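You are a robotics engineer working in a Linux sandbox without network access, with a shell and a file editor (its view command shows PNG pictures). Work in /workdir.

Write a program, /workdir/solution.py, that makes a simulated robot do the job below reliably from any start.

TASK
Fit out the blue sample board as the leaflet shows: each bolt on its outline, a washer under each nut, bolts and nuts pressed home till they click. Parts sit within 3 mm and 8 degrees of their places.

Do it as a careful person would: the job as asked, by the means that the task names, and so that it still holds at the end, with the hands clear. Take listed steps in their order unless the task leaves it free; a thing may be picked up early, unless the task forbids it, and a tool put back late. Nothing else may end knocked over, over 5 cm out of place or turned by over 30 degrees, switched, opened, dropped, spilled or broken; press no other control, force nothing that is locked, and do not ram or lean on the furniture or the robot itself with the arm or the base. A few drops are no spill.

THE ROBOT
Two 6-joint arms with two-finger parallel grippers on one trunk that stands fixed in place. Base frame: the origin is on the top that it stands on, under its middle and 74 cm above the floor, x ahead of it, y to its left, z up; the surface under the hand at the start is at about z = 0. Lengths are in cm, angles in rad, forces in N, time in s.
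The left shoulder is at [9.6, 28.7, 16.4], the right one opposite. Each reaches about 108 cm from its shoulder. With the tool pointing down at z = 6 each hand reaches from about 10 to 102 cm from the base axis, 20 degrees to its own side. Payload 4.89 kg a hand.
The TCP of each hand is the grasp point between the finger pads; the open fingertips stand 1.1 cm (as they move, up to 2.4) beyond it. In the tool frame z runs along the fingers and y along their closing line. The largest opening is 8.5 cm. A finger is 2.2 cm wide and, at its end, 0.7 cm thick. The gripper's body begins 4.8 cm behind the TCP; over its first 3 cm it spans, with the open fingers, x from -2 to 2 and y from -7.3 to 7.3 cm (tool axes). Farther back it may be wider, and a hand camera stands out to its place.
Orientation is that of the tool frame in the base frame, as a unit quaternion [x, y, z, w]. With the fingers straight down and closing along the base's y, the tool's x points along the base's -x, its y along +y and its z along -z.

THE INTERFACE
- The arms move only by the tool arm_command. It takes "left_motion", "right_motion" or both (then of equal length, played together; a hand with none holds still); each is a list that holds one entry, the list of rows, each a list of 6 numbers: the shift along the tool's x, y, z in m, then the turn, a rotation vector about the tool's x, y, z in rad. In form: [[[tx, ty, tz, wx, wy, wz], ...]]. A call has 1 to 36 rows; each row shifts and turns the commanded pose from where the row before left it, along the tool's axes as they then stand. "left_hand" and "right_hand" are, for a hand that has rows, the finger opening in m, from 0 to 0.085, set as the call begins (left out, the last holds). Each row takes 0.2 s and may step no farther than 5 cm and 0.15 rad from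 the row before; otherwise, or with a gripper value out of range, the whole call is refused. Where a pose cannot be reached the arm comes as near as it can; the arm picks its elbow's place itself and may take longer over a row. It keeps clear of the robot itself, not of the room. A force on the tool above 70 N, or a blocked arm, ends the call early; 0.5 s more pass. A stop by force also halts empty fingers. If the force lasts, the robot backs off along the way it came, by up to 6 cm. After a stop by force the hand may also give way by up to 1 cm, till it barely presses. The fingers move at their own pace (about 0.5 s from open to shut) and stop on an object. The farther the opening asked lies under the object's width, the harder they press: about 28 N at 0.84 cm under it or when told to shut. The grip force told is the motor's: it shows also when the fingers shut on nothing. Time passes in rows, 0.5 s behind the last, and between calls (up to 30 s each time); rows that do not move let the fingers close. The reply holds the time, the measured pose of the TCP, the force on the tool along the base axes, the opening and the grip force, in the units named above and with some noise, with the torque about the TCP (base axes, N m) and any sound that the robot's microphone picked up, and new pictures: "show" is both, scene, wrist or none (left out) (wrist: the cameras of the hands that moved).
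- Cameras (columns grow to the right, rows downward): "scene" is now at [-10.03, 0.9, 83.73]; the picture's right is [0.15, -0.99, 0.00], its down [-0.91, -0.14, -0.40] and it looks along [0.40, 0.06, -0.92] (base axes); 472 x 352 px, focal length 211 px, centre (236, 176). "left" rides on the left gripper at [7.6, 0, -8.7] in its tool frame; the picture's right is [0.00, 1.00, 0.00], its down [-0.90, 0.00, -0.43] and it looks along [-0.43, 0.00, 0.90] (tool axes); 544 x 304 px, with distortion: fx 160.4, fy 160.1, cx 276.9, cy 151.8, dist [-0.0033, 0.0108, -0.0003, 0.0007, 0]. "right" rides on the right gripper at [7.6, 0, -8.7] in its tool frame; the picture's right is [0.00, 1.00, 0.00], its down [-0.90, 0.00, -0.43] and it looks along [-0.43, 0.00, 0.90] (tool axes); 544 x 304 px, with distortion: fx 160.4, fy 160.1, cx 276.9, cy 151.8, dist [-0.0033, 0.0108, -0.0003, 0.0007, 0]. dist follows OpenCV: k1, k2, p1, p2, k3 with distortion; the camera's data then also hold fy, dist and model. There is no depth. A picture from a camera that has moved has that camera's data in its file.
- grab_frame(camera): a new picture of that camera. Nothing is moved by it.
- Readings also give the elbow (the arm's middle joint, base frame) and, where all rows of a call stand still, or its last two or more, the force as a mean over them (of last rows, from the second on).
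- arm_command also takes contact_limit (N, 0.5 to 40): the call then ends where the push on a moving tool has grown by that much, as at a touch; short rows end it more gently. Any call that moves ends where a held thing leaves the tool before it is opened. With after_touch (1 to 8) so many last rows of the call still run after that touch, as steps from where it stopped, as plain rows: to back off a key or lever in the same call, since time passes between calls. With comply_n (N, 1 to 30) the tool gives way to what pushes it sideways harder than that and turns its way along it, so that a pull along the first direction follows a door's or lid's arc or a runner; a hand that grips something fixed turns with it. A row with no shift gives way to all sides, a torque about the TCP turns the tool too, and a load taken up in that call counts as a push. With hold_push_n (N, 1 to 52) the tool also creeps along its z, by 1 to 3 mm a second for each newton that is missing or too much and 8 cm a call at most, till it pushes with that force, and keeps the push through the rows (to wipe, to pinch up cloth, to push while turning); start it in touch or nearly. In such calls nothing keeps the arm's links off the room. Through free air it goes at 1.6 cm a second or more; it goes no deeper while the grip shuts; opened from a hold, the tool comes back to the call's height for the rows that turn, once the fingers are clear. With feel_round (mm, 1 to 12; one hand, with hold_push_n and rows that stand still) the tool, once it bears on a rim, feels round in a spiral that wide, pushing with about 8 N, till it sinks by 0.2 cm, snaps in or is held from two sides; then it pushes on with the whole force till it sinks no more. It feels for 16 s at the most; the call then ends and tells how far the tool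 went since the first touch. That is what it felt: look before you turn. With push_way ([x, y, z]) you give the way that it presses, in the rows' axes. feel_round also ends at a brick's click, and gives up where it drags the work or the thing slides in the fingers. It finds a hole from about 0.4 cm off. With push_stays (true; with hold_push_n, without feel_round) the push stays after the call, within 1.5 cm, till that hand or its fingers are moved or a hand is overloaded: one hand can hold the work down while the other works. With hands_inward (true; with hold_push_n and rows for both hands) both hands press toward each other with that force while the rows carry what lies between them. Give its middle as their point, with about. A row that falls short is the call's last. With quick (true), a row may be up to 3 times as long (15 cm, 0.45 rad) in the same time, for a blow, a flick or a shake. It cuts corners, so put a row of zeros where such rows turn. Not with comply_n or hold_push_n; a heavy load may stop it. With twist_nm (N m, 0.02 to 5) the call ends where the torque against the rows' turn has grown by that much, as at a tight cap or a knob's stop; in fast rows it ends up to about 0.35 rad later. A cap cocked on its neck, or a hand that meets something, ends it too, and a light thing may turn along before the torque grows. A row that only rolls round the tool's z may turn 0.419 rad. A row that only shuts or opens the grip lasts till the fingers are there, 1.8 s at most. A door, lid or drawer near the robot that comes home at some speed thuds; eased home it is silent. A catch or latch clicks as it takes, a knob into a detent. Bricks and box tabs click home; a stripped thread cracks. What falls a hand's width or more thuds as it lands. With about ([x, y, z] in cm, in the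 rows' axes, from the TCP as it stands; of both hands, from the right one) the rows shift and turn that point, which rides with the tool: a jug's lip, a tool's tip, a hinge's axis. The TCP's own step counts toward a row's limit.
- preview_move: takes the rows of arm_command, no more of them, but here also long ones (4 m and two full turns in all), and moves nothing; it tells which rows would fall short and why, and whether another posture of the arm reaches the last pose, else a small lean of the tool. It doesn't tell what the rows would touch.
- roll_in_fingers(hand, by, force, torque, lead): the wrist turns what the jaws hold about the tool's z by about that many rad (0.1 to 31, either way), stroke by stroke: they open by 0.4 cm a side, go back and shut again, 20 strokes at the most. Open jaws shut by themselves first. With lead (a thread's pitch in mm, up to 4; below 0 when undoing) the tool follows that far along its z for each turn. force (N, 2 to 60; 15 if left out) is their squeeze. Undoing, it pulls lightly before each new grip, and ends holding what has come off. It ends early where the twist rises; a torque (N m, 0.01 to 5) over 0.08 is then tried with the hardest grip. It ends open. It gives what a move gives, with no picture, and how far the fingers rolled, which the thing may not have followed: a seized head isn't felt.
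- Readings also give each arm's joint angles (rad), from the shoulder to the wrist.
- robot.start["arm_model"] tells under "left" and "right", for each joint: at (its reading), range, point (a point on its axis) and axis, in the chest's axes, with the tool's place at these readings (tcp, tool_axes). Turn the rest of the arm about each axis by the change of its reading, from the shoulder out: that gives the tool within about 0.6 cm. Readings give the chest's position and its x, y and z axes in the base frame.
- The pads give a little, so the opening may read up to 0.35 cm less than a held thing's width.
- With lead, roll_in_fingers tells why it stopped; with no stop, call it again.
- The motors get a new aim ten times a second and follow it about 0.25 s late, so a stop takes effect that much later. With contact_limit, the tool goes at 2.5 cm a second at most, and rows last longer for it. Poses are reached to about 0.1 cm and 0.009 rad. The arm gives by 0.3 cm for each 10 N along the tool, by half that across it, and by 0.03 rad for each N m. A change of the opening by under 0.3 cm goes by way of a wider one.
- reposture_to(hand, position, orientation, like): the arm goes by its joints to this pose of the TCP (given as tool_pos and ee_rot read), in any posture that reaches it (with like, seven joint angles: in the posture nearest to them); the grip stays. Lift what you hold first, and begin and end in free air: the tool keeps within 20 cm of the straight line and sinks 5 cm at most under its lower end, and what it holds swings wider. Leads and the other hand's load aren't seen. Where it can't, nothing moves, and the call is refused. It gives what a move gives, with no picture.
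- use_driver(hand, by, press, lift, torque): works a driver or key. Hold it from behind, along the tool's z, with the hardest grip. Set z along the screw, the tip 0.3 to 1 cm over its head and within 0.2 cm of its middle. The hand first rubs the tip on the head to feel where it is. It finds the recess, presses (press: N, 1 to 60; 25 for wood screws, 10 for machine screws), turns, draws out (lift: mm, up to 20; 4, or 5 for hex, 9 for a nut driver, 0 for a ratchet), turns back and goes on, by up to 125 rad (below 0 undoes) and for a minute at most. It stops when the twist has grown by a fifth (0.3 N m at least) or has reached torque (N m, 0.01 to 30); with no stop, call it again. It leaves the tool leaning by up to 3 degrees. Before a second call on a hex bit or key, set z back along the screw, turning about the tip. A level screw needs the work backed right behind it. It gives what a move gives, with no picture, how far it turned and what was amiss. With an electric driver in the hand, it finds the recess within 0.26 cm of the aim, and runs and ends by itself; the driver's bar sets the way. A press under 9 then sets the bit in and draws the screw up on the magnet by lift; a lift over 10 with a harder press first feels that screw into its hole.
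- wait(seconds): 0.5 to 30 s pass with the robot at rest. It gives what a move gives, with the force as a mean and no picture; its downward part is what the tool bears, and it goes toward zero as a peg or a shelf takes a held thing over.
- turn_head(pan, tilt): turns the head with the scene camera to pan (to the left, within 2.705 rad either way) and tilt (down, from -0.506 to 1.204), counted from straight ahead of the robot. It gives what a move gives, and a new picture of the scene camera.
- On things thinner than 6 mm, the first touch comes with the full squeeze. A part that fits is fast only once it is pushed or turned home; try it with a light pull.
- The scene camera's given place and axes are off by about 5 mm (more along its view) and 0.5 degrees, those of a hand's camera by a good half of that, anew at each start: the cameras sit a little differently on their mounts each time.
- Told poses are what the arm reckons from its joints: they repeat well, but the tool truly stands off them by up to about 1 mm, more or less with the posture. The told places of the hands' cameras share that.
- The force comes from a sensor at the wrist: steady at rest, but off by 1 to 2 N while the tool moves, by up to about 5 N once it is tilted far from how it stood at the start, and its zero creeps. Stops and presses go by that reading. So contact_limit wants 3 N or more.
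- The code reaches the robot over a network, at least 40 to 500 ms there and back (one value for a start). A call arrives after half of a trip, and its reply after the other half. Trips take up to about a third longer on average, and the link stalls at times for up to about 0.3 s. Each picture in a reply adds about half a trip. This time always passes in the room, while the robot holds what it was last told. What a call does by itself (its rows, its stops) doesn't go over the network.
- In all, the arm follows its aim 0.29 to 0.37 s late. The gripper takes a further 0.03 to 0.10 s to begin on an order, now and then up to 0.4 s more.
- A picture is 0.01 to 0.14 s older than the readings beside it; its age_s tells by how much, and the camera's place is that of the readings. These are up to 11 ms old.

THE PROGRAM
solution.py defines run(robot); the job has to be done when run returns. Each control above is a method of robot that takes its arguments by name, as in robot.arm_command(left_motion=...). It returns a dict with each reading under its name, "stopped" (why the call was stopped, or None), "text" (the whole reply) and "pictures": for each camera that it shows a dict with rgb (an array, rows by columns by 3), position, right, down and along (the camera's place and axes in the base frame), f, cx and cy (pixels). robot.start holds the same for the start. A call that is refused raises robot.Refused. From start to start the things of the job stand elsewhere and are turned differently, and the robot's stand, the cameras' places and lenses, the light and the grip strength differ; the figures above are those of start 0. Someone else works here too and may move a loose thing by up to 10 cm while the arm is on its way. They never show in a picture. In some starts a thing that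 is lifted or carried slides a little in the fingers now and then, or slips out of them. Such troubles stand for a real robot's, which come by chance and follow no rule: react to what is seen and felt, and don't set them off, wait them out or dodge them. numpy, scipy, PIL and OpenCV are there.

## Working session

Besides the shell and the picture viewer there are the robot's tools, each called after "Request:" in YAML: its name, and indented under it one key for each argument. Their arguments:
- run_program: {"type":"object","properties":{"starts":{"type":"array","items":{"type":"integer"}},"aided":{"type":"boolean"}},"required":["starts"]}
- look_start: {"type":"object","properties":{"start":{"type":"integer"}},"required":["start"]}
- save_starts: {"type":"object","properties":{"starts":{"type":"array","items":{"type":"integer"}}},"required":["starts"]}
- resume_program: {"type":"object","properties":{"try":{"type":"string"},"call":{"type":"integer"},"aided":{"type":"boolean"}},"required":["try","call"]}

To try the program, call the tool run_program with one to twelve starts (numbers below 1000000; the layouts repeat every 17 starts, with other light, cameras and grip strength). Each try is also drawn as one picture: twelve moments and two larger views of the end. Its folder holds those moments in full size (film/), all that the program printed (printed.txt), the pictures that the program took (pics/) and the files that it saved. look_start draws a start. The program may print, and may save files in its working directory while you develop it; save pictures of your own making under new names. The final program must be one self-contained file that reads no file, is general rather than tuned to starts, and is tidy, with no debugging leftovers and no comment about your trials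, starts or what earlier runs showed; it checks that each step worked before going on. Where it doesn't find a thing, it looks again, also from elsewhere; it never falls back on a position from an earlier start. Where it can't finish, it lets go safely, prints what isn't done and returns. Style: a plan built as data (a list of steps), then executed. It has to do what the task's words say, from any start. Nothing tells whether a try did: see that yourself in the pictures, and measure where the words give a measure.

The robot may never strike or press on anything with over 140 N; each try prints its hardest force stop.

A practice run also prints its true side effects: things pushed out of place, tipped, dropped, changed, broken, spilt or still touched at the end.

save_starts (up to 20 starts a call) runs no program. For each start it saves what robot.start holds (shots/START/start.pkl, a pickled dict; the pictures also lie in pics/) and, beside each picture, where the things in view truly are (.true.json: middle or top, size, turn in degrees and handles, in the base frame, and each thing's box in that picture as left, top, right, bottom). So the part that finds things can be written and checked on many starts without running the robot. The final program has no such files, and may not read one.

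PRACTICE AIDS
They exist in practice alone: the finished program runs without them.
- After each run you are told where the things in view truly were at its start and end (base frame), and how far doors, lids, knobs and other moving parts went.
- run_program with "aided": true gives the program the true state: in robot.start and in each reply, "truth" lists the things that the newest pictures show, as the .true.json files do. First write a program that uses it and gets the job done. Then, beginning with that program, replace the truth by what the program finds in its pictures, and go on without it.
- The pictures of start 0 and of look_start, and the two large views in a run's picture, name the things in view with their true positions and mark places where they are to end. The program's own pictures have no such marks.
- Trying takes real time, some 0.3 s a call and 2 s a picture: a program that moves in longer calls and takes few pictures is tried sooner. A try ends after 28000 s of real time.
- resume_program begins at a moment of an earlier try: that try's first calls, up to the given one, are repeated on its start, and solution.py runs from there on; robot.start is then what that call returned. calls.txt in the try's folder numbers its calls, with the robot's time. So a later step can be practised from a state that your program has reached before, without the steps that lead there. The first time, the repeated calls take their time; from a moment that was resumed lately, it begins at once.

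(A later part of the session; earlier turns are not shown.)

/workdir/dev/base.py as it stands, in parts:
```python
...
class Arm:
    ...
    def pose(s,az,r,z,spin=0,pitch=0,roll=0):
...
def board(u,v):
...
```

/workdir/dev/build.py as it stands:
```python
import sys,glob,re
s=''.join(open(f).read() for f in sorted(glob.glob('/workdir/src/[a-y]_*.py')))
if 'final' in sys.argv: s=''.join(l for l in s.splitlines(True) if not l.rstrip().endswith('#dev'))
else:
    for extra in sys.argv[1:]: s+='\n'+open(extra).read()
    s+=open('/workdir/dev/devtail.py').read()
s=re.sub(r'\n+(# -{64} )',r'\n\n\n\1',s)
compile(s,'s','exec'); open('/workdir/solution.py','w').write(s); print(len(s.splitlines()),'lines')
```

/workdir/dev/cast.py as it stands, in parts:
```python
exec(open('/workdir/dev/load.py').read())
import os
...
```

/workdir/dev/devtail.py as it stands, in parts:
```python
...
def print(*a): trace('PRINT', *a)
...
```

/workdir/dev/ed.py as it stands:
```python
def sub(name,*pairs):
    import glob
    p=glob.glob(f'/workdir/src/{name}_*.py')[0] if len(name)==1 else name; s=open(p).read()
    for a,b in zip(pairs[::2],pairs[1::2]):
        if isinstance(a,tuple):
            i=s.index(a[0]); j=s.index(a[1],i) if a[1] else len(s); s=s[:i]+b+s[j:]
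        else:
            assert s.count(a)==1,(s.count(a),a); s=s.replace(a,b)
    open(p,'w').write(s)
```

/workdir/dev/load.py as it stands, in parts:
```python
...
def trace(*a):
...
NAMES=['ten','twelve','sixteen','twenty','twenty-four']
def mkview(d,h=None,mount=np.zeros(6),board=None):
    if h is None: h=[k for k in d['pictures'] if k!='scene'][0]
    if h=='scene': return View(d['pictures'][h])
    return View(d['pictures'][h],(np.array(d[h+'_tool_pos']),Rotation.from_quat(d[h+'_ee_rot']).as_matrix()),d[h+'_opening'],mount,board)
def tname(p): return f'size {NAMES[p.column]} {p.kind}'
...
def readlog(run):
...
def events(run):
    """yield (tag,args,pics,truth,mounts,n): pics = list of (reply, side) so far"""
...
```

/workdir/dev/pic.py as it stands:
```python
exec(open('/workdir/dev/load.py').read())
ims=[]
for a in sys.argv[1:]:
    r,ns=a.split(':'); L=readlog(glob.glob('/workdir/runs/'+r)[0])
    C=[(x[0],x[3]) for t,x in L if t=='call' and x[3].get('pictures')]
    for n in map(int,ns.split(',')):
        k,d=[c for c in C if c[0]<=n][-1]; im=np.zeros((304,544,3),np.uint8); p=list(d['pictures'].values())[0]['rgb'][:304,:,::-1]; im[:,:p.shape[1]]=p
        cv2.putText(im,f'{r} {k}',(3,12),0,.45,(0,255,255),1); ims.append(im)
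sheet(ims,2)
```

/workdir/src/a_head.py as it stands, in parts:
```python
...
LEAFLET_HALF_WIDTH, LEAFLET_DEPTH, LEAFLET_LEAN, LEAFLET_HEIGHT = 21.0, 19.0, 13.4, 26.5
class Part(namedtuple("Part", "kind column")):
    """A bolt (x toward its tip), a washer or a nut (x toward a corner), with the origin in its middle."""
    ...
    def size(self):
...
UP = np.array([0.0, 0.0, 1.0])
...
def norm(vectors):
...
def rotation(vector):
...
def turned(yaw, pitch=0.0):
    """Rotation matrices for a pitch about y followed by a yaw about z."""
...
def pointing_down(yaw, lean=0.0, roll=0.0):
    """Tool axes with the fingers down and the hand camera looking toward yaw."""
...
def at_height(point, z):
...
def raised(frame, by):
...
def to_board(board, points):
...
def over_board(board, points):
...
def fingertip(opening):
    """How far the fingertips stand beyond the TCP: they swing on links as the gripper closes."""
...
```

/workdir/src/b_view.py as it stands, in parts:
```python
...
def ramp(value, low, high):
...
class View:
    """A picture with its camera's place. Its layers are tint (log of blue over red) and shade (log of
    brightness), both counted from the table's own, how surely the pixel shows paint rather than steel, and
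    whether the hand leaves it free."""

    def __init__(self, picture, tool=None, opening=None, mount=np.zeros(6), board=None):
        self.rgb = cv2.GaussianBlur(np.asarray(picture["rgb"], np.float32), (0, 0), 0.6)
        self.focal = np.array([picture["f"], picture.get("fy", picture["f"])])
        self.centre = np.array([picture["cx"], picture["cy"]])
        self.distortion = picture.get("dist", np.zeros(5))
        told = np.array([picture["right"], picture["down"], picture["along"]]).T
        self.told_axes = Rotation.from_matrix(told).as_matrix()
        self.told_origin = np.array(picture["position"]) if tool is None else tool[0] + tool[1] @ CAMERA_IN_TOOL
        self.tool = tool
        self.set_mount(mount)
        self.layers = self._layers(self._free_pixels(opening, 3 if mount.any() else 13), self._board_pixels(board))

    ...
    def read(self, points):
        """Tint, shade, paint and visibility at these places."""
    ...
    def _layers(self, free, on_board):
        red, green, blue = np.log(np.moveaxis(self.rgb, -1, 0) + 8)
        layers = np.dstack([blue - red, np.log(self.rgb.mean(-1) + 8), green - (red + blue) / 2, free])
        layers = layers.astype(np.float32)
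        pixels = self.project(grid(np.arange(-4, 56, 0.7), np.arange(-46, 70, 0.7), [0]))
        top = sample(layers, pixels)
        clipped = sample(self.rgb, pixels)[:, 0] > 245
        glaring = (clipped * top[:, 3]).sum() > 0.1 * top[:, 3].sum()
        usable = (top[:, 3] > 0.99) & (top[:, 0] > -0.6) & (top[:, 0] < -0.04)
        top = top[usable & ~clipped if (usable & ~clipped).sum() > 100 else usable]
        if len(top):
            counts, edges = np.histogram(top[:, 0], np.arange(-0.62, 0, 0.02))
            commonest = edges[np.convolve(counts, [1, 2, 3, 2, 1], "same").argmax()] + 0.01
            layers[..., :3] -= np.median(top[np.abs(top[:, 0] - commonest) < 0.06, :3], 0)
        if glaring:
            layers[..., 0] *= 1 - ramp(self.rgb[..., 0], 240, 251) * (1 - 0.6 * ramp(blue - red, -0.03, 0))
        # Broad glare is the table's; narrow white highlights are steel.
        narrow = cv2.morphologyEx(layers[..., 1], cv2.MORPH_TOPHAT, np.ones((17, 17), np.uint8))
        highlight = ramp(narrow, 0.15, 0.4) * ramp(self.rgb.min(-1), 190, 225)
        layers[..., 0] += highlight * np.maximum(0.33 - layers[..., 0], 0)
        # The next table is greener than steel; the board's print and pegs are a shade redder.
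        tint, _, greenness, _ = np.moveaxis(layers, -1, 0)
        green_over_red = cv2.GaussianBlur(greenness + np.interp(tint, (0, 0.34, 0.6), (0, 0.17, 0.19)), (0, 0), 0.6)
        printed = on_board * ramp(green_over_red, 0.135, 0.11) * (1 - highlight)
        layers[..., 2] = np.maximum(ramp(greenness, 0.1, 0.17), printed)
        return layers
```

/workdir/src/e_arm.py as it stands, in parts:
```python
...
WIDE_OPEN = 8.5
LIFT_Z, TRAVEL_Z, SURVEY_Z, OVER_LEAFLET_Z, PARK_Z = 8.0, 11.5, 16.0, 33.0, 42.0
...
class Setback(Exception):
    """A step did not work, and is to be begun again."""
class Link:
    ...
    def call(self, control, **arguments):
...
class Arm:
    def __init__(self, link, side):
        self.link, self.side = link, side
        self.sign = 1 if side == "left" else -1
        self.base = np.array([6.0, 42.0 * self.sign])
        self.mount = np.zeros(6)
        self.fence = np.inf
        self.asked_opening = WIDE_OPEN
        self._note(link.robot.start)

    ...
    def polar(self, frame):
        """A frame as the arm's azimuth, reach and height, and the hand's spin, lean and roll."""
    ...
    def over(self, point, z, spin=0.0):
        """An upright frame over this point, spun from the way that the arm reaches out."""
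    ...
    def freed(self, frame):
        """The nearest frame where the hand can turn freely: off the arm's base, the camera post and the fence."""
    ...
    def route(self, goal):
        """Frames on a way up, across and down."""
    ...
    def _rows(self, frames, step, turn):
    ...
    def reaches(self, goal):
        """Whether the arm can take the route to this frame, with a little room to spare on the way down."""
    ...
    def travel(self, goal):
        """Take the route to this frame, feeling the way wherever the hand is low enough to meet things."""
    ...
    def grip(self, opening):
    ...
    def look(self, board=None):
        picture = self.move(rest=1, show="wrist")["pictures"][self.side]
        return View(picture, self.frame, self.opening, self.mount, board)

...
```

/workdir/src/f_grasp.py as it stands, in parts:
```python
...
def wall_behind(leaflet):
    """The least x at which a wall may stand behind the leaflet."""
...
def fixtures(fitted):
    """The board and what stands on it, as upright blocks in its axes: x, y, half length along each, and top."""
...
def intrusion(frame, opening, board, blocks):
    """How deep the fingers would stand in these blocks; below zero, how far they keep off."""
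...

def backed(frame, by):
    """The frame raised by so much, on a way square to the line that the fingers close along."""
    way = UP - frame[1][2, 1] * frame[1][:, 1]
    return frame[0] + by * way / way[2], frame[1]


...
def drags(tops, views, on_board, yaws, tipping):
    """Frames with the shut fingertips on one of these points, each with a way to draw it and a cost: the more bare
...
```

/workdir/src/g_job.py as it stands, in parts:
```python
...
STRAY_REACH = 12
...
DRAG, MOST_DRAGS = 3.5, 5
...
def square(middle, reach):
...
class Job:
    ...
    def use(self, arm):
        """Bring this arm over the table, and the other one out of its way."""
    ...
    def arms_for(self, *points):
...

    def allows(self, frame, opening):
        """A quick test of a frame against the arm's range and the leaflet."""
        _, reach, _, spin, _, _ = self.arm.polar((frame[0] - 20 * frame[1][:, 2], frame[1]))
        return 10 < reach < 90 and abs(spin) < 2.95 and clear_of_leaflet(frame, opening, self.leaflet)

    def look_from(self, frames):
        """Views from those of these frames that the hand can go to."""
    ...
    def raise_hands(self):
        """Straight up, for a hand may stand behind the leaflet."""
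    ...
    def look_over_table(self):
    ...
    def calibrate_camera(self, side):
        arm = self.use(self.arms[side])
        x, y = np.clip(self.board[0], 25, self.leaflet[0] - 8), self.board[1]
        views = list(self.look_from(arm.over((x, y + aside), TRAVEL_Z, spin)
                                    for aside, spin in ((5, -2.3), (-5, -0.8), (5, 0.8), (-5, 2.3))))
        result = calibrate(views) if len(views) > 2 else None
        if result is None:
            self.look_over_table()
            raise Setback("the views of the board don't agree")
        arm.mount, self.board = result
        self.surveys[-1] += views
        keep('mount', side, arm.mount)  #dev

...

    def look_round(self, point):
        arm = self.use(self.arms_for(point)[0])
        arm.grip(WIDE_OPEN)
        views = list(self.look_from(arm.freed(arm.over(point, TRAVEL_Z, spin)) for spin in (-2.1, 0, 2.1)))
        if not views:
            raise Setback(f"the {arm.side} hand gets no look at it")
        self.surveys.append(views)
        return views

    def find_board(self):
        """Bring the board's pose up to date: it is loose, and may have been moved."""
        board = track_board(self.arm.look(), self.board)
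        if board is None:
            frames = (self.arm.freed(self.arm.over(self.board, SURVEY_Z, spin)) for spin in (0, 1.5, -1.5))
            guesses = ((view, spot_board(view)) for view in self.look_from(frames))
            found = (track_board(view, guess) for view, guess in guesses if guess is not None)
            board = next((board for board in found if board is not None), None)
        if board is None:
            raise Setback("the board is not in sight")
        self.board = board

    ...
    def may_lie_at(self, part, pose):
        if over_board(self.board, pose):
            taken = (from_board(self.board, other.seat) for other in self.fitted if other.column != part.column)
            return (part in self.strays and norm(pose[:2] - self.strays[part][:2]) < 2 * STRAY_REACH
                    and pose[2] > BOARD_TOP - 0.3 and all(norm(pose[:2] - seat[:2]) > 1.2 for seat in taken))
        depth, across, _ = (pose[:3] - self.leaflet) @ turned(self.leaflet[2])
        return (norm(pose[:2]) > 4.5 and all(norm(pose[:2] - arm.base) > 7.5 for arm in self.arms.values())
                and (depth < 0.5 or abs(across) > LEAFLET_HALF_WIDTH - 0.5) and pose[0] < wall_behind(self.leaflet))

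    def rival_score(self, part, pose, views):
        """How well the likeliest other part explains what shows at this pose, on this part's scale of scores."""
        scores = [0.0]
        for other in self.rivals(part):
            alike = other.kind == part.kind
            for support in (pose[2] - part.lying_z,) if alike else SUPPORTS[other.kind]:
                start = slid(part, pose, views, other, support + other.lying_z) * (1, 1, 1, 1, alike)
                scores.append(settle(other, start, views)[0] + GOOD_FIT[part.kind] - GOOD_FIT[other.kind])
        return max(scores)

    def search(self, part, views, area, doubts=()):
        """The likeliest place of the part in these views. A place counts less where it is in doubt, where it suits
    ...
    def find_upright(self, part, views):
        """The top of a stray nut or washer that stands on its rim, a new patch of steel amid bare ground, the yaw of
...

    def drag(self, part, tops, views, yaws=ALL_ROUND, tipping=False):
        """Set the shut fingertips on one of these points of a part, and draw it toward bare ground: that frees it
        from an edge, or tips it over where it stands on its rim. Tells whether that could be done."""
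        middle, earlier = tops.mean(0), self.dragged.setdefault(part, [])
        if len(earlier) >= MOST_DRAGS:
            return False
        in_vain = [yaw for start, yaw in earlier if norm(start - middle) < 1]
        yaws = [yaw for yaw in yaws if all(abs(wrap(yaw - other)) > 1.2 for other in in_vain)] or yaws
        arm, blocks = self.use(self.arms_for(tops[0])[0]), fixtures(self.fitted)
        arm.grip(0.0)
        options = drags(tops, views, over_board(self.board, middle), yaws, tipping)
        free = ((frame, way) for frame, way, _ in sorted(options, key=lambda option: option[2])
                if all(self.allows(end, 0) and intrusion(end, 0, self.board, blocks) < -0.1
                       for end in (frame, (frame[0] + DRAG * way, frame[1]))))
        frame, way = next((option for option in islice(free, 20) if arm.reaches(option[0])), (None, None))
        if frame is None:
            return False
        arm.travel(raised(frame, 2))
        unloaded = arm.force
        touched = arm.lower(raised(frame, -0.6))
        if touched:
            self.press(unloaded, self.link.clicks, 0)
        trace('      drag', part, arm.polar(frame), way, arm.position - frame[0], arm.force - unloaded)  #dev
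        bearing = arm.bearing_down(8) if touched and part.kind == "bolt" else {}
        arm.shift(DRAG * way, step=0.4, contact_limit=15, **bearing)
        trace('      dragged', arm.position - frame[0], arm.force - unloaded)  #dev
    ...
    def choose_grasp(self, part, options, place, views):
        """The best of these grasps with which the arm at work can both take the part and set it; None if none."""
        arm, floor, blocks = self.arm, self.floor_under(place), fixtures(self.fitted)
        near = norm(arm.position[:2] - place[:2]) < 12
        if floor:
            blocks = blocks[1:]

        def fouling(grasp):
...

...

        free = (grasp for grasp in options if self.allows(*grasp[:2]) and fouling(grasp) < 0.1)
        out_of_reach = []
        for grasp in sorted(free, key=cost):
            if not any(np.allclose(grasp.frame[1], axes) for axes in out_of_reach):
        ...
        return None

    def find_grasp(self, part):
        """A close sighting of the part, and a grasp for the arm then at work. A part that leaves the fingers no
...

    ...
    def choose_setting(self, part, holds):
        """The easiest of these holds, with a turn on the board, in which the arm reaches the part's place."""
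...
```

```bash
cd /workdir && cat > /tmp/e.py <<'E'
exec(open('/workdir/dev/ed.py').read())
sub('b',
'''    whether the hand leaves it free."""

    def __init__(self, picture, tool=None, opening=None, mount=np.zeros(6), board=None):
''','''    whether the hand leaves it free. The table's colour is the commonest in it, near the usual one if that is known."""

    def __init__(self, picture, tool=None, opening=None, mount=np.zeros(6), board=None, table_colour=None):
''',
'''        self.tool = tool
''','''        self.tool, self.table_colour = tool, table_colour
''',
('''        usable = (top[:, 3] > 0.99)''','''        if glaring:'''),
'''        low, high = (-0.7, 0.3) if self.table_colour is None else self.table_colour[0] + np.array([-0.12, 0.12])
        usable = (top[:, 3] > 0.99) & (top[:, 0] > low) & (top[:, 0] < high)
        top = top[usable & ~clipped if (usable & ~clipped).sum() > 100 else usable]
        if len(top):
            counts, edges = np.histogram(top[:, 0], np.arange(-0.9, 0.5, 0.02))
            commonest = edges[np.convolve(counts, [1, 2, 3, 2, 1], "same").argmax()] + 0.01
            self.table_colour = np.median(top[np.abs(top[:, 0] - commonest) < 0.06, :3], 0)
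        if self.table_colour is not None:
            layers[..., :3] -= self.table_colour
''')
sub('e',
'''        self.mount = np.zeros(6)
''','''        self.mount, self.table_colour = np.zeros(6), None
''',
'self.opening, self.mount, board)','self.opening, self.mount, board, self.table_colour)')
sub('g',
'''        x, y = np.clip(self.board[0], 25''','''        arm.table_colour = arm.look().table_colour
        trace('      cast', arm.table_colour)  #dev
        x, y = np.clip(self.board[0], 25''')
sub('dev/load.py',
'def mkview(d,h=None,mount=np.zeros(6),board=None):','def mkview(d,h=None,mount=np.zeros(6),board=None,cast=None):',
"d[h+'_opening'],mount,board)","d[h+'_opening'],mount,board,cast)")
E
python3 /tmp/e.py; cat > /tmp/p.py <<'E'
exec(open('/workdir/dev/load.py').read())
VERBOSE=False
rows=pickle.load(open('/tmp/cast.pkl','rb'))
runs=sorted({r[4] for r in rows[:4]+rows[-8:]+rows[::25]}|{'035_start160'})
for run in runs:
    P={'left':[],'right':[]}
    for tag,x in readlog('/workdir/runs/'+run):
        if tag=='call':
            for h in x[3].get('pictures',{}):
                if h!='scene': P[h].append(x[3])
    for h in P:
        D=P[h][:8]+P[h][8::4]
        wide=np.array([mkview(d,h).table_colour for d in D]); c=np.median(wide,0)
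        nar=np.array([mkview(d,h,cast=c).table_colour for d in D])
        print(run,h,len(D),np.round(c,2),'wide off',(np.abs(wide[:,0]-c[0])>.05).sum(),'narrow range',np.round([nar[:,0].min()-c[0],nar[:,0].max()-c[0]],2),'shade',np.round([nar[:,1].min()-c[1],nar[:,1].max()-c[1]],2))
E
python3 /tmp/p.py
```

```text
014_start42 left 25 [-0.21  5.02  0.05] wide off 0 narrow range [-0.01  0.02] shade [-0.22  0.14]
014_start42 right 22 [-0.26  4.97  0.05] wide off 0 narrow range [-0.01  0.01] shade [-0.31  0.1 ]
015_start45 left 38 [-0.11  5.04  0.02] wide off 0 narrow range [-0.01  0.01] shade [-0.15  0.11]
015_start45 right 43 [-0.08  4.98  0.03] wide off 0 narrow range [-0.01  0.02] shade [-0.18  0.19]
018_start20 left 40 [-0.18  4.97  0.06] wide off 0 narrow range [-0.02  0.01] shade [-0.2   0.12]
018_start20 right 26 [-0.36  4.98  0.04] wide off 0 narrow range [-0.02  0.01] shade [-0.19  0.11]
018_start30 left 33 [-0.15  4.95  0.03] wide off 0 narrow range [-0.01  0.02] shade [-0.2  0.1]
018_start30 right 30 [-0.05  5.08  0.03] wide off 0 narrow range [-0.01  0.02] shade [-0.36  0.07]
020_start69 left 32 [-0.24  5.06 -0.01] wide off 0 narrow range [-0.01  0.02] shade [-0.23  0.15]
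020_start69 right 8 [-0.35  4.99 -0.02] wide off 0 narrow range [-0.    0.02] shade [-0.07  0.09]
020_start70 left 22 [-0.26  5.11  0.02] wide off 0 narrow range [-0.01  0.01] shade [-0.17  0.06]
020_start70 right 18 [-0.37  5.    0.01] wide off 0 narrow range [-0.01  0.01] shade [-0.08  0.12]
020_start81 left 18 [-0.22  4.88  0.03] wide off 0 narrow range [-0.01  0.02] shade [-0.15  0.17]
020_start81 right 22 [-0.18  4.96  0.03] wide off 0 narrow range [-0.01  0.02] shade [-0.24  0.09]
021_start85 left 24 [-0.17  4.95  0.03] wide off 0 narrow range [-0.01  0.02] shade [-0.14  0.11]
021_start85 right 16 [-0.29  4.91  0.01] wide off 0 narrow range [-0.01  0.03] shade [-0.23  0.08]
023_start100 left 28 [-0.19  4.94  0.02] wide off 0 narrow range [-0.01  0.02] shade [-0.21  0.14]
023_start100 right 13 [-0.21  5.05  0.01] wide off 0 narrow range [-0.01  0.02] shade [-0.34  0.15]
023_start102 left 24 [-0.07  5.04  0.03] wide off 0 narrow range [-0.01  0.01] shade [-0.14  0.12]
023_start102 right 16 [-0.12  4.95  0.03] wide off 0 narrow range [-0.01  0.01] shade [-0.21  0.15]
024_start11 left 23 [-0.17  5.    0.03] wide off 0 narrow range [-0.01  0.02] shade [-0.16  0.16]
024_start11 right 26 [-0.1   4.96  0.03] wide off 0 narrow range [-0.01  0.01] shade [-0.16  0.11]
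024_start6 left 37 [-0.13  4.84  0.02] wide off 0 narrow range [-0.02  0.02] shade [-0.19  0.18]
024_start6 right 12 [-0.11  5.02  0.02] wide off 0 narrow range [-0.    0.02] shade [-0.28  0.07]
028_start130 left 22 [-0.19  5.01  0.01] wide off 0 narrow range [-0.01  0.02] shade [-0.06  0.13]
028_start130 right 13 [-0.12  5.14  0.02] wide off 0 narrow range [-0.    0.01] shade [-0.08  0.15]
028_start132 left 23 [-0.34  5.1   0.02] wide off 0 narrow range [-0.01  0.02] shade [-0.16  0.13]
028_start132 right 14 [-0.43  5.15  0.  ] wide off 0 narrow range [-0.01  0.02] shade [-0.13  0.09]
033_start125 left 29 [-0.37  4.95  0.02] wide off 0 narrow range [-0.01  0.02] shade [-0.2   0.11]
033_start125 right 12 [-0.32  5.05  0.03] wide off 0 narrow range [-0.01  0.02] shade [-0.12  0.17]
033_start142 left 28 [-0.09  4.87  0.02] wide off 0 narrow range [-0.01  0.02] shade [-0.25  0.1 ]
033_start142 right 12 [-0.12  4.95  0.02] wide off 0 narrow range [-0.01  0.02] shade [-0.12  0.14]
034_start151 left 28 [-0.18  4.91  0.03] wide off 0 narrow range [-0.01  0.02] shade [-0.23  0.14]
034_start151 right 14 [-0.19  4.94  0.05] wide off 0 narrow range [-0.01  0.02] shade [-0.2  0.2]
034_start158 left 20 [-0.15  4.94  0.02] wide off 0 narrow range [-0.01  0.02] shade [-0.15  0.15]
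034_start158 right 24 [-0.2   4.91  0.01] wide off 0 narrow range [-0.01  0.01] shade [-0.2   0.15]
035_start160 left 31 [0.02 4.98 0.04] wide off 0 narrow range [-0.01  0.01] shade [-0.3  0.2]Traceback (most recent call last):
  File "/tmp/p.py", line 13, in <module>
    wide=np.array([mkview(d,h).table_colour for d in D]); c=np.median(wide,0)
ValueError: setting an array element with a sequence. The requested array has an inhomogeneous shape after 1 dimensions. The detected shape was (38,) + inhomogeneous part.
```

```bash
cd /workdir && python3 dev/pic.py 035_start163:1066,1069,1072 035_start162:183,186,189
```

```text
(no output)
```

View /workdir/v/a.png

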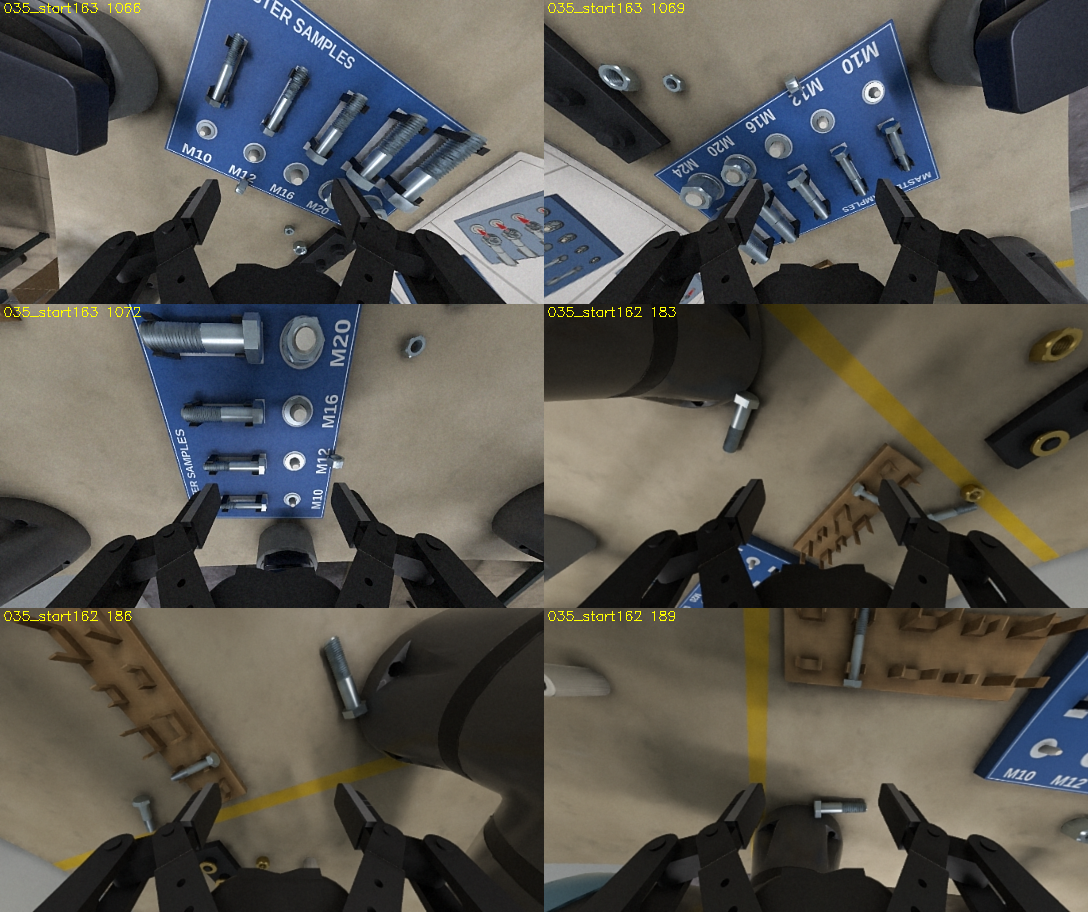

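```bash
cd /workdir && cp dev/src_old5/* src/ && cat > /tmp/e.py <<'E'
exec(open('/workdir/dev/ed.py').read())
sub('b','(top[:, 0] > -0.6) & (top[:, 0] < -0.04)','(top[:, 0] > -0.7) & (top[:, 0] < 0.3)',
'np.arange(-0.62, 0, 0.02)','np.arange(-0.72, 0.34, 0.02)')
sub('dev/load.py',
'def mkview(d,h=None,mount=np.zeros(6),board=None,cast=None):','def mkview(d,h=None,mount=np.zeros(6),board=None):',
"d[h+'_opening'],mount,board,cast)","d[h+'_opening'],mount,board)")
sub('g',('''    def look_round(self, point):''','''    def find_board'''),
'''    def look_round(self, point):
        for arm in self.arms_for(point):
            self.use(arm).grip(WIDE_OPEN)
            views = list(self.look_from(arm.freed(arm.over(point, TRAVEL_Z, spin)) for spin in (-2.1, 0, 2.1)))
            if len(views) > 1:
                self.surveys.append(views)
                return views
        raise Setback("neither hand gets a look at it")

''')
E
python3 /tmp/e.py; cat > dev/x10.py <<'E'
import re
def run(robot):
    job = Job(robot); job.raise_hands(); job.look_over_table()
    base = at_height(job.arms['left'].base, 0)
    for side in ('right', 'left'):
        arm = job.use(job.arms[side]); arm.travel(arm.over((30, 22), 12))
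        for opening in (0, 3):
            arm.grip(opening)
            for direction in (-1.57, -0.8, 0):
                out = turned(direction)[:, 0]
                for name, turn, sign in (('camup', np.pi, -1), ('camdn', 0, 1), ('sideL', np.pi/2, 0), ('sideR', -np.pi/2, 0)):
                    res = []
                    for lean in (0, 0.3, 0.6, 0.9):
                        axes = rotation(lean * np.cross(UP, out)) @ pointing_down(direction + turn)
                        tip = lambda r: (base + r * out + 1.0 * UP - axes[:, 2] * fingertip(opening), axes)
                        way = arm.route(tip(24))
                        n = len(arm._rows(way, 100, 2.0))
                        rs = np.arange(23, 6, -1.0)
                        text = job.link.call('preview_move', **{f'{side}_motion': [arm._rows(way + [tip(r) for r in rs], 100, 2.0)[:36]]})['text']
                        m = re.search(r'\(row (\d+): ([^;]*)', text)
                        res.append('free' if not m else (f'{rs[int(m[1]) - n - 1] + 1:.0f}' if int(m[1]) > n else 'X') + m[2].split()[-1][:4])
                    trace('CASE', side, opening, direction, name, res)
E
python3 dev/build.py dev/x10.py
```

```text
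1794 lines
```

Request:
run_program:
  starts: [162]
  aided: true

```text
start 162: the program ran to its end; ended at 86 s after 209 calls; force stops 0; side effects: none; picture: runs/036_start162/film.png
truly, at the start (base frame, cm): blue sample board middle [33.5, 3.0, 2.7], turned -90.0 degrees; size ten washer middle [45.3, -37.0, 2.7], turned -94.0 degrees; size twelve washer middle [46.1, -27.5, 2.7], turned -94.0 degrees; size sixteen washer middle [45.0, -41.8, 2.8], turned -94.0 degrees; size twenty washer middle [46.5, -22.7, 2.8], turned -94.0 degrees; size twenty-four washer middle [45.7, -32.3, 2.8], turned -94.0 degrees; size ten bolt middle [34.7, 39.6, 2.3], turned -85.0 degrees; size twelve nut middle [48.3, -47.8, 0.5], turned 3.0 degrees; size twelve bolt middle [47.8, 44.6, 0.8], turned -32.0 degrees; size sixteen bolt middle [24.2, 41.6, 1.0], turned 158.0 degrees; size twenty nut middle [32.4, -18.2, 0.8], turned -63.0 degrees; size twenty bolt middle [46.7, 23.4, 1.3], turned -96.0 degrees; size twenty-four nut middle [17.0, -1.8, 1.0], turned 113.0 degrees; size twenty-four bolt middle [47.1, 32.2, 1.7], turned -121.0 degrees; leaflet middle [61.4, 3.0, 13.3], turned -90.0 degrees; bolt rest middle [35.2, 34.3, 2.2], turned -85.0 degrees
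truly, at the end (base frame, cm): blue sample board middle [33.5, 3.0, 2.7], turned -90.0 degrees; size twenty-four washer middle [45.7, -32.3, 2.8], turned -94.0 degrees; size ten bolt middle [34.7, 39.6, 2.3], turned -85.0 degrees; size twelve bolt middle [47.8, 44.6, 0.8], turned -32.0 degrees; size sixteen bolt middle [24.2, 41.6, 1.0], turned 158.0 degrees; size twenty bolt middle [46.7, 23.4, 1.3], turned -96.0 degrees; size twenty-four nut middle [17.0, -1.8, 1.0], turned 113.0 degrees; size twenty-four bolt middle [47.1, 32.2, 1.7], turned -121.0 degrees; bolt rest middle [35.2, 34.3, 2.2], turned -85.0 degrees; pivot nut middle [46.7, 48.8, 0.7], turned -65.0 degrees; leaflet middle [61.4, 3.0, 13.3], turned -90.0 degrees; pivot washer middle [43.5, 57.4, 2.8], turned -90.0 degrees; pivot nut middle [35.5, 62.8, 0.7], turned -64.0 degrees; pivot washer middle [43.5, 62.8, 2.8], turned -90.0 degrees
```

```bash
cd /workdir && grep CASE runs/036_start162/out.txt | cut -c10-
```

```text
 right 0 -1.57 camup ['13arm', '10body', '21body', 'Xbody']
 right 0 -1.57 camdn ['18arm', '13arm', '21body', '21body']
 right 0 -1.57 sideL ['15body', '12body', '21body', '21body']
 right 0 -1.57 sideR ['15body', '12body', '21body', '21body']
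 right 0 -0.8 camup ['13arm', '11body', '10body', '9body']
 right 0 -0.8 camdn ['18arm', '13arm', '10body', '9body']
 right 0 -0.8 sideL ['15body', '12body', '10body', '10body']
 right 0 -0.8 sideR ['15body', '12body', '10body', 'Xshou']
 right 0 0 camup ['14arm', '11body', 'Xshou', 'Xshou']
 right 0 0 camdn ['18arm', '14arm', 'Xshou', 'Xshou']
 right 0 0 sideL ['15body', '12body', 'Xshou', 'Xshou']
 right 0 0 sideR ['15body', '12body', 'Xshou', 'Xshou']
 right 3 -1.57 camup ['13arm', '11body', '21body', 'Xbody']
 right 3 -1.57 camdn ['18arm', '13arm', '21body', '21body']
 right 3 -1.57 sideL ['16body', '13body', '21body', '21body']
 right 3 -1.57 sideR ['16body', '13body', '21body', '21body']
 right 3 -0.8 camup ['13arm', '11body', '10body', '9body']
 right 3 -0.8 camdn ['18arm', '13arm', '10body', '9body']
 right 3 -0.8 sideL ['16body', '14body', '12body', '12body']
 right 3 -0.8 sideR ['16body', '14body', '12body', 'Xshou']
 right 3 0 camup ['14arm', '11body', 'Xshou', 'Xshou']
 right 3 0 camdn ['18arm', '14arm', 'Xshou', 'Xshou']
 right 3 0 sideL ['16body', '14body', 'Xshou', 'Xshou']
 right 3 0 sideR ['16body', '14body', 'Xshou', 'Xshou']
 left 0 -1.57 camup ['Xbody', '15body', '10body', 'Xbody']
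 left 0 -1.57 camdn ['Xbody', '15body', '10body', '9body']
 left 0 -1.57 sideL ['Xbody', '15body', '10body', '9body']
 left 0 -1.57 sideR ['Xbody', '15body', '10body', '9body']
 left 0 -0.8 camup ['Xbody', '15body', '10body', '9body']
 left 0 -0.8 camdn ['Xbody', '15body', '10body', '9body']
 left 0 -0.8 sideL ['Xbody', '15body', '11body', '10body']
 left 0 -0.8 sideR ['Xbody', '15body', '11body', '10body']
 left 0 0 camup ['Xbody', '15body', '10body', '9body']
 left 0 0 camdn ['Xbody', '15body', '10body', '9body']
 left 0 0 sideL ['Xbody', '15body', '11body', '10body']
 left 0 0 sideR ['Xbody', '15body', '11body', '10body']
 left 3 -1.57 camup ['Xbody', '15body', '10body', 'Xbody']
 left 3 -1.57 camdn ['Xbody', '15body', '10body', '9body']
 left 3 -1.57 sideL ['Xbody', '15body', '12body', '11body']
 left 3 -1.57 sideR ['Xbody', '15body', '12body', '11body']
 left 3 -0.8 camup ['Xbody', '15body', '10body', '9body']
 left 3 -0.8 camdn ['Xbody', '15body', '10body', '9body']
 left 3 -0.8 sideL ['Xbody', '15body', '12body', '12body']
 left 3 -0.8 sideR ['Xbody', '15body', '12body', '12body']
 left 3 0 camup ['Xbody', '15body', '10body', '9body']
 left 3 0 camdn ['Xbody', '15body', '10body', '9body']
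 left 3 0 sideL ['Xbody', '15body', '12body', '12body']
 left 3 0 sideR ['Xbody', '15body', '12body', '12body']
```

```bash
cd /workdir && ls dev; grep -l "'stray'" dev/*.py; cat > /tmp/e.py <<'E'
exec(open('/workdir/dev/ed.py').read())
sub('f','def backed(frame, by):','''def one_per_attitude(options):
    """Of these options, each of which begins with a frame, the first for every attitude of the hand."""
    attitudes = []
    for option in options:
        if not any(np.allclose(option[0][1], axes) for axes in attitudes):
            attitudes.append(option[0][1])
            yield option


def backed(frame, by):''')
sub('g',
('''        arm, blocks = self.use(self.arms_for(tops[0])[0])''','''        arm.travel(raised(frame, 2))'''),
'''        frame, way = self.choose_drag(drags(tops, views, over_board(self.board, middle), yaws, tipping), middle)
        if frame is None:
            return False
        arm = self.arm
''',
'''    def drag(self, part, tops''','''    def choose_drag(self, options, place):
        """The frame and way of the best of these drags that an arm reaches, with that arm at work; Nones if none."""
        def cost(option):
            return option[2] + 3 * ramp(self.off_bases(option[0][0]), 16, 9)

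        options, blocks = sorted(options, key=cost), fixtures(self.fitted)
        for arm in self.arms_for(place):
            self.use(arm).grip(0.0)
            free = ((frame, way) for frame, way, _ in options
                    if all(self.allows(end, 0) and intrusion(end, 0, self.board, blocks) < -0.1
                           for end in (frame, (frame[0] + DRAG * way, frame[1]))))
            for frame, way in one_per_attitude(free):
                if arm.reaches(frame):
                    return frame, way
        return None, None

    def drag(self, part, tops''',
'''    def allows(self, frame, opening):''','''    def off_bases(self, point):
        return min(norm(point[:2] - arm.base) for arm in self.arms.values())

    def allows(self, frame, opening):''',
('''        return (norm(pose[:2]) > 4.5 and all''','''    def rival_score'''),
'''        return (norm(pose[:2]) > 4.5 and self.off_bases(pose) > 7.5 and pose[0] < wall_behind(self.leaflet)
                and (depth < 0.5 or abs(across) > LEAFLET_HALF_WIDTH - 0.5))

''',
('''        out_of_reach = []
''','''    def find_grasp'''),
'''        for grasp in one_per_attitude(sorted(free, key=cost)):
            if arm.reaches(grasp.frame) and (grasp.hold is None or self.choose_setting(part, [grasp.hold])):
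                trace('      grasp', arm.side, round(cost(grasp), 2), arm.polar(grasp.frame), round(grasp.opening, 2), grasp.hold and grasp.hold[0], round(intrusion(*grasp[:2], self.board, blocks), 2))  #dev
                return grasp
        return None

''')
E
python3 /tmp/e.py; python3 dev/build.py final && python3 dev/lint.py
```

```text
a.txt
allpos.pkl
b.txt
base.py
build.py
calls.py
cam.py
cast.py
crop.py
crop2.py
devtail.py
drops.pkl
ed.py
lint.py
load.py
mkdrops.py
mkpegs.py
mkset.py
mksv.py
mont.py
mounts.pkl
pegs.pkl
pic.py
picks.pkl
poses.pkl
rep.py
replay.py
show.sh
slips.py
src_old
src_old2
src_old3
src_old4
src_old5
startpose.py
sum.py
sv
t1.py
t10.py
t11.py
t12.py
t13.py
t14.py
t15.py
t16.py
t17.py
t18.py
t19.py
t2.py
t20.py
t21.py
t22.py
t23.py
t24.py
t25.py
t3.py
t30.py
t4.py
t5.py
t6.py
t7.py
t8.py
t9.py
truthloc.py
where.py
x1.py
x10.py
x2.py
x3.py
x4.py
x5.py
x6.py
x7.py
x8.py
x9.py
dev/mkdrops.py
dev/mkpegs.py
dev/t30.py
dev/x3.py
1715 lines
unused def run
undefined set()
```

```bash
cd /workdir && cat dev/t30.py; cat > dev/mkstray.py <<'E'
exec(open('/workdir/dev/load.py').read())
import os
out=[]
for run in sorted(glob.glob('/workdir/runs/*_start*')):
    if int(run[14:17])<19 or not os.path.exists(run+'/log.pkl'): continue
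    t=open(run+'/out.txt').read()
    m=re.search(r'(\d+) fit the',t)
    if not m or not re.search(r'LOST M\d+ nut',t): continue
    n0=int(m[1]); cases=[]; sv=None; last=None
    for tag,x,pics,T,n in events(run):
        if tag=='stray' and x[0][0]=='nut' and len(x)>=6 and x[2]:
            part=Part(*x[0]); tr=T.get(tname(part))
            fresh=any(q['name']==tname(part) for d,_,_ in pics[-x[2]:] for q in d.get('truth') or [])
            key=(x[0],tuple(tr['centre']))
            if key==last: continue
            last=key
            slim=lambda P:[({k:v for k,v in d.items() if k not in('truth','text')},h,M) for d,h,M in P]
            if sv is None: sv=slim([p for p in pics if p[0]['n']<=n0])
            cases.append((n,x,slim(pics[-x[2]:]),tr,fresh))
    if cases: out.append((run[14:],sv,cases))
pickle.dump(out,open('/workdir/dev/strays.pkl','wb')); print(len(out),sum(len(c[2]) for c in out))
E
python3 dev/mkstray.py
```

```text
# axis of standing nuts from the plan of steel
exec(open('/workdir/dev/load.py').read())
ims=[]
for run in sorted(glob.glob('/workdir/runs/0[12]*')):
    try:
        if not re.search(r'upright 0\.[3-9].*tilt (8\d|9\d)',open(run+'/out.txt').read()): continue
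    except FileNotFoundError: continue
    k=0
    for tag,x,pics,T,n in events(run):
        if tag!='stray': continue
        p=Part(*x[0]); t=T.get(tname(p))
        if not t or p.kind=='bolt' or not 70<t['tilt']<110 or norm(np.subtract(t['centre'][:2],x[1][:2]))>12 or not x[2]: continue
        k+=1
        if k>5: break
        V=[mkview(*a,x[3]) for a in pics[-x[2]:]]; c=np.array(t['centre']); out=[]
        for h in (0,.15,.3):
            off=grid(*[np.linspace(-.8,.8,33)*p.width]*2,[h*p.width])
            w=np.min([np.where(v.read(c+off)[3],1-v.shows_ground(c+off,c[2]>2.5),1) for v in V],0)*(norm(off[:,:2])<.8*p.width)
            s=steel_at(V,c+off)**2
            for q in (w,s):
                m=(q*(off[:,0]+1j*off[:,1])**2).sum()/(q*norm(off[:,:2])**2).sum(); out.append(f'{np.degrees(wrap(np.angle(m)/2-np.radians(t["yaw"]),np.pi)):4.0f}/{abs(m):.2f}')
            if h==.15: ims+= [cv2.resize((np.dstack([q.reshape(33,33)]*3)*255).astype(np.uint8),(99,99)) for q in (w,s)]
        print(run[14:],n,p,t['yaw'],t['tilt'],*out)
sheet(ims,10)
33 161
```

```bash
cd /workdir && cat > dev/t31.py <<'E'
exec(open('/workdir/dev/load.py').read())
VERBOSE=False
import types
def jobs():
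    for run,sv,cases in pickle.load(open('/workdir/dev/strays.pkl','rb')):
        S=[mkview(*a,cases[0][1][3]) for a in sv]
        for n,x,pics,tr,fresh in cases:
            j=Job.__new__(Job); j.board=x[3]; j.fitted=[Part(*p) for p in x[4]]; j.leaflet=x[5]; j.surveys=[S]; part=Part(*x[0]); j.strays={part:x[1]}; j.doubts=[]
            j.arms={s:types.SimpleNamespace(base=np.array([6.,42*k])) for s,k in (('left',1),('right',-1))}
            yield run,n,j,part,[mkview(*a,x[3]) for a in pics],tr,fresh
if __name__=='__main__':
  for run,n,j,part,V,tr,fresh in jobs():
    c=np.array(tr['centre']); flat=min(tr['tilt'],180-tr['tilt'])<15
    s=j.search(part,V,square(j.strays[part],STRAY_REACH))
    e=norm((s.pose[:3]-c)[:2]) if s.pose is not None else 99
    if flat and s.score>.55 and e<.5: continue
    top,axis,sh=j.find_upright(part,V); b=to_board(j.board,c)
    print(f"{run[:3]}_{run[9:]:3} {n:4} {part.size.name} tilt {tr['tilt']:3} b {b[0]:5.1f} {b[1]:5.1f} z {c[2]:.1f} d {norm((c-j.strays[part][:3])[:2]):4.1f}{' ' if fresh else '?'} flat {s.score:5.2f}/{e:4.1f}  up {sh:.2f}/{norm((top-c)[:2]):4.1f}")
E
time python3 dev/t31.py > dev/a.txt; wc -l dev/a.txt; cat dev/a.txt
```

```text
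60 dev/a.txt
020_72   511 M24 tilt  24 b   1.1  17.0 z 1.7 d 17.5  flat  0.42/ 0.7  up 0.70/ 2.1
021_97   684 M16 tilt  90 b  34.5  25.0 z 1.2 d 10.1  flat  -inf/99.0  up 0.87/ 0.1
021_97   788 M16 tilt  90 b  34.5  28.5 z 1.2 d  0.1  flat  -inf/99.0  up 0.88/ 0.1
021_97   810 M16 tilt  90 b  37.7  28.4 z 1.2 d  0.4  flat  -inf/99.0  up 0.86/ 0.0
021_97   894 M16 tilt  90 b  36.0  31.5 z 1.2 d  0.1  flat  -inf/99.0  up 0.85/ 0.2
021_97   915 M16 tilt  90 b  37.7  28.5 z 1.2 d  0.3  flat  -inf/99.0  up 0.87/ 0.1
021_97   985 M16 tilt  90 b  35.9  31.6 z 1.2 d  0.1  flat  -inf/99.0  up 0.84/ 0.3
021_97  1006 M16 tilt  90 b  37.7  28.4 z 1.2 d  0.0  flat  -inf/99.0  up 0.87/ 0.0
021_97  1175 M16 tilt  90 b  36.1  31.4 z 1.2 d  0.1  flat  -inf/99.0  up 0.84/ 0.2
021_97  1196 M16 tilt  90 b  37.8  28.4 z 1.2 d  0.2  flat  -inf/99.0  up 0.87/ 0.0
022_12   184 M20 tilt  90 b -13.9  16.5 z 1.5 d  1.9  flat  -inf/99.0  up 0.88/ 0.2
022_12   694 M10 tilt   0 b  25.5   9.6 z 0.4 d  0.8  flat  0.98/ 9.3  up 0.70/ 0.0
023_96   620 M24 tilt  90 b -40.0  -6.2 z 1.8 d  4.6  flat  -inf/99.0  up 0.88/ 0.0
023_96   753 M20 tilt   0 b -25.1 -32.3 z 0.8 d  0.1  flat  0.53/ 0.1  up 0.19/12.8
024_15   843 M20 tilt  90 b   9.2  -6.8 z 3.6 d  2.8  flat  -inf/99.0  up 0.83/ 0.3
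024_15   864 M20 tilt  90 b   8.7  -5.5 z 3.6 d  2.4  flat  -inf/99.0  up 0.82/ 0.4
024_15   886 M20 tilt  90 b   8.2  -3.0 z 3.6 d  0.5  flat  -inf/99.0  up 0.87/ 0.1
024_15   962 M20 tilt 123 b   7.4  -3.3 z 3.8 d  2.9  flat  -inf/99.0  up 0.76/ 0.6
024_6    761 M16 tilt   0 b  39.9 -28.3 z 0.7 d  0.1  flat  0.49/ 0.1  up 0.00/15.4
024_7   1385 M12 tilt   0 b  22.3 -11.4 z 0.5 d 18.3  flat  0.84/18.4  up 0.84/18.6
025_121  769 M20 tilt 141 b   1.7  -4.2 z 3.7 d  3.1  flat  0.60/ 0.1  up 0.75/ 0.7
025_121  850 M20 tilt 134 b   6.0  -5.8 z 4.2 d  0.8  flat  0.57/ 0.1  up 0.50/15.0
025_121 1318 M20 tilt  90 b   7.2 -13.0 z 1.5 d  8.1  flat  -inf/99.0  up 0.89/ 0.1
025_123  571 M24 tilt 135 b   8.5  -2.9 z 4.0 d  3.2  flat  0.46/ 0.1  up 0.57/ 0.6
025_123 1048 M16 tilt  90 b   0.6  -2.9 z 3.3 d  0.9  flat  0.46/ 7.6  up 0.64/ 7.8
025_124  861 M10 tilt 180 b  -9.0 -25.3 z 0.4 d 21.6  flat  0.57/20.6  up 0.15/32.7
026_121  876 M24 tilt  41 b   8.4  -5.4 z 4.0 d  0.8  flat  0.47/ 0.0  up 0.66/ 0.9
026_121 1084 M16 tilt  90 b  -3.6   0.8 z 3.3 d  3.3  flat  0.47/ 0.7  up 0.89/ 0.4
026_121 1106 M16 tilt  90 b  -3.7   1.7 z 3.3 d  4.2  flat  0.47/ 2.8  up 0.85/ 0.1
026_121 1129 M16 tilt  90 b  -3.6   0.9 z 3.3 d  3.4  flat  0.48/ 0.5  up 0.87/ 0.1
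026_121 1191 M16 tilt  90 b  -3.5   0.7 z 3.3 d  0.4  flat  0.46/ 2.5  up 0.89/ 0.1
026_121 1214 M16 tilt  90 b  -3.0   2.5 z 3.3 d  2.0  flat  0.46/ 3.7  up 0.89/ 0.1
026_121 1273 M16 tilt  90 b  -1.2 -17.6 z 1.2 d  0.5  flat  0.49/13.6  up 0.80/ 0.2
026_123  584 M20 tilt  90 b   6.6  -2.5 z 3.6 d  2.2  flat  0.44/ 2.9  up 0.57/ 0.3
026_123  802 M20 tilt  90 b  24.2   3.2 z 1.5 d  0.1  flat  0.63/12.1  up 0.87/ 0.1
026_126  612 M20 tilt  52 b  12.0  -3.1 z 5.1 d  2.1  flat  0.44/ 6.0  up 0.51/ 1.3
026_126  685 M20 tilt  52 b  11.9  -3.2 z 5.1 d 14.9  flat  -inf/99.0  up 0.48/14.7
026_126 1035 M16 tilt 180 b   8.0  -2.5 z 2.8 d  4.6  flat  0.77/13.1  up 0.63/ 2.9
026_127 1082 M24 tilt  90 b  18.9   0.4 z 1.8 d  8.1  flat  -inf/99.0  up 0.80/ 0.3
026_127 1103 M24 tilt 150 b  20.7  -0.5 z 1.7 d  1.4  flat  0.65/ 0.2  up 0.81/16.8
026_127 1182 M24 tilt 150 b  20.4  -0.5 z 1.7 d  0.2  flat  0.64/ 9.2  up 0.63/ 0.7
026_127 1263 M24 tilt 150 b  20.4  -0.4 z 1.7 d  3.9  flat  0.63/ 0.2  up 0.59/ 1.0
026_129  537 M24 tilt  90 b  13.6  -9.2 z 3.9 d  5.9  flat  -inf/99.0  up 0.66/ 0.1
026_129  599 M24 tilt  90 b  14.1  -9.6 z 3.9 d  0.4  flat  0.47/ 5.3  up 0.76/ 0.4
026_129  623 M24 tilt  90 b  14.5  -9.5 z 3.9 d  0.1  flat  0.44/ 5.4  up 0.82/ 0.4
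026_129  679 M24 tilt  90 b  14.7  -9.5 z 3.9 d  0.3  flat  0.45/ 5.5  up 0.83/ 0.3
026_129  702 M24 tilt  90 b  14.8  -9.5 z 3.9 d  0.8  flat  0.43/ 5.6  up 0.84/ 0.4
026_129  771 M24 tilt  90 b   2.6 -16.5 z 1.8 d  1.6  flat  -inf/99.0  up 0.86/ 0.2
034_150  695 M20 tilt  90 b  24.7  -6.2 z 1.5 d  0.9  flat  -inf/99.0  up 0.24/10.2
035_161  529 M24 tilt  90 b  15.0  -8.6 z 3.9 d  3.7  flat  -inf/99.0  up 0.78/ 0.2
035_161  560 M24 tilt  90 b  22.7 -11.5 z 1.8 d  0.1  flat  -inf/99.0  up 0.88/ 0.1
035_161  669 M20 tilt  90 b   8.7  -2.5 z 3.6 d  0.9  flat  -inf/99.0  up 0.87/ 0.2
035_161  739 M20 tilt  90 b  24.6  -5.5 z 1.5 d  0.1  flat  0.43/11.5  up 0.88/ 0.1
035_162 1045 M24 tilt  90 b   7.9 -12.5 z 1.8 d  9.8  flat  -inf/99.0  up 0.89/ 0.1
035_163  595 M24 tilt  25 b  15.0 -11.8 z 2.3 d  3.8  flat  0.71/ 0.3  up 0.61/19.0
035_163  685 M24 tilt  16 b   3.7 -17.0 z 1.4 d  0.3  flat  0.75/ 0.1  up 0.49/ 1.1
035_163  873 M16 tilt  90 b  10.5 -19.6 z 1.2 d 17.3  flat  -inf/99.0  up 0.29/ 1.6
035_163 1072 M12 tilt  90 b  -5.9  -9.9 z 3.1 d  7.1  flat  0.49/19.1  up 0.47/ 0.4
035_165  806 M16 tilt  90 b   2.8  -3.1 z 3.3 d  5.4  flat  0.43/ 3.8  up 0.75/ 0.1
035_165  838 M16 tilt  90 b   3.2  18.2 z 1.2 d  0.6  flat  -inf/99.0  up 0.81/ 0.0
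real	2m11.345s
user	2m9.193s
sys	0m0.523s
```

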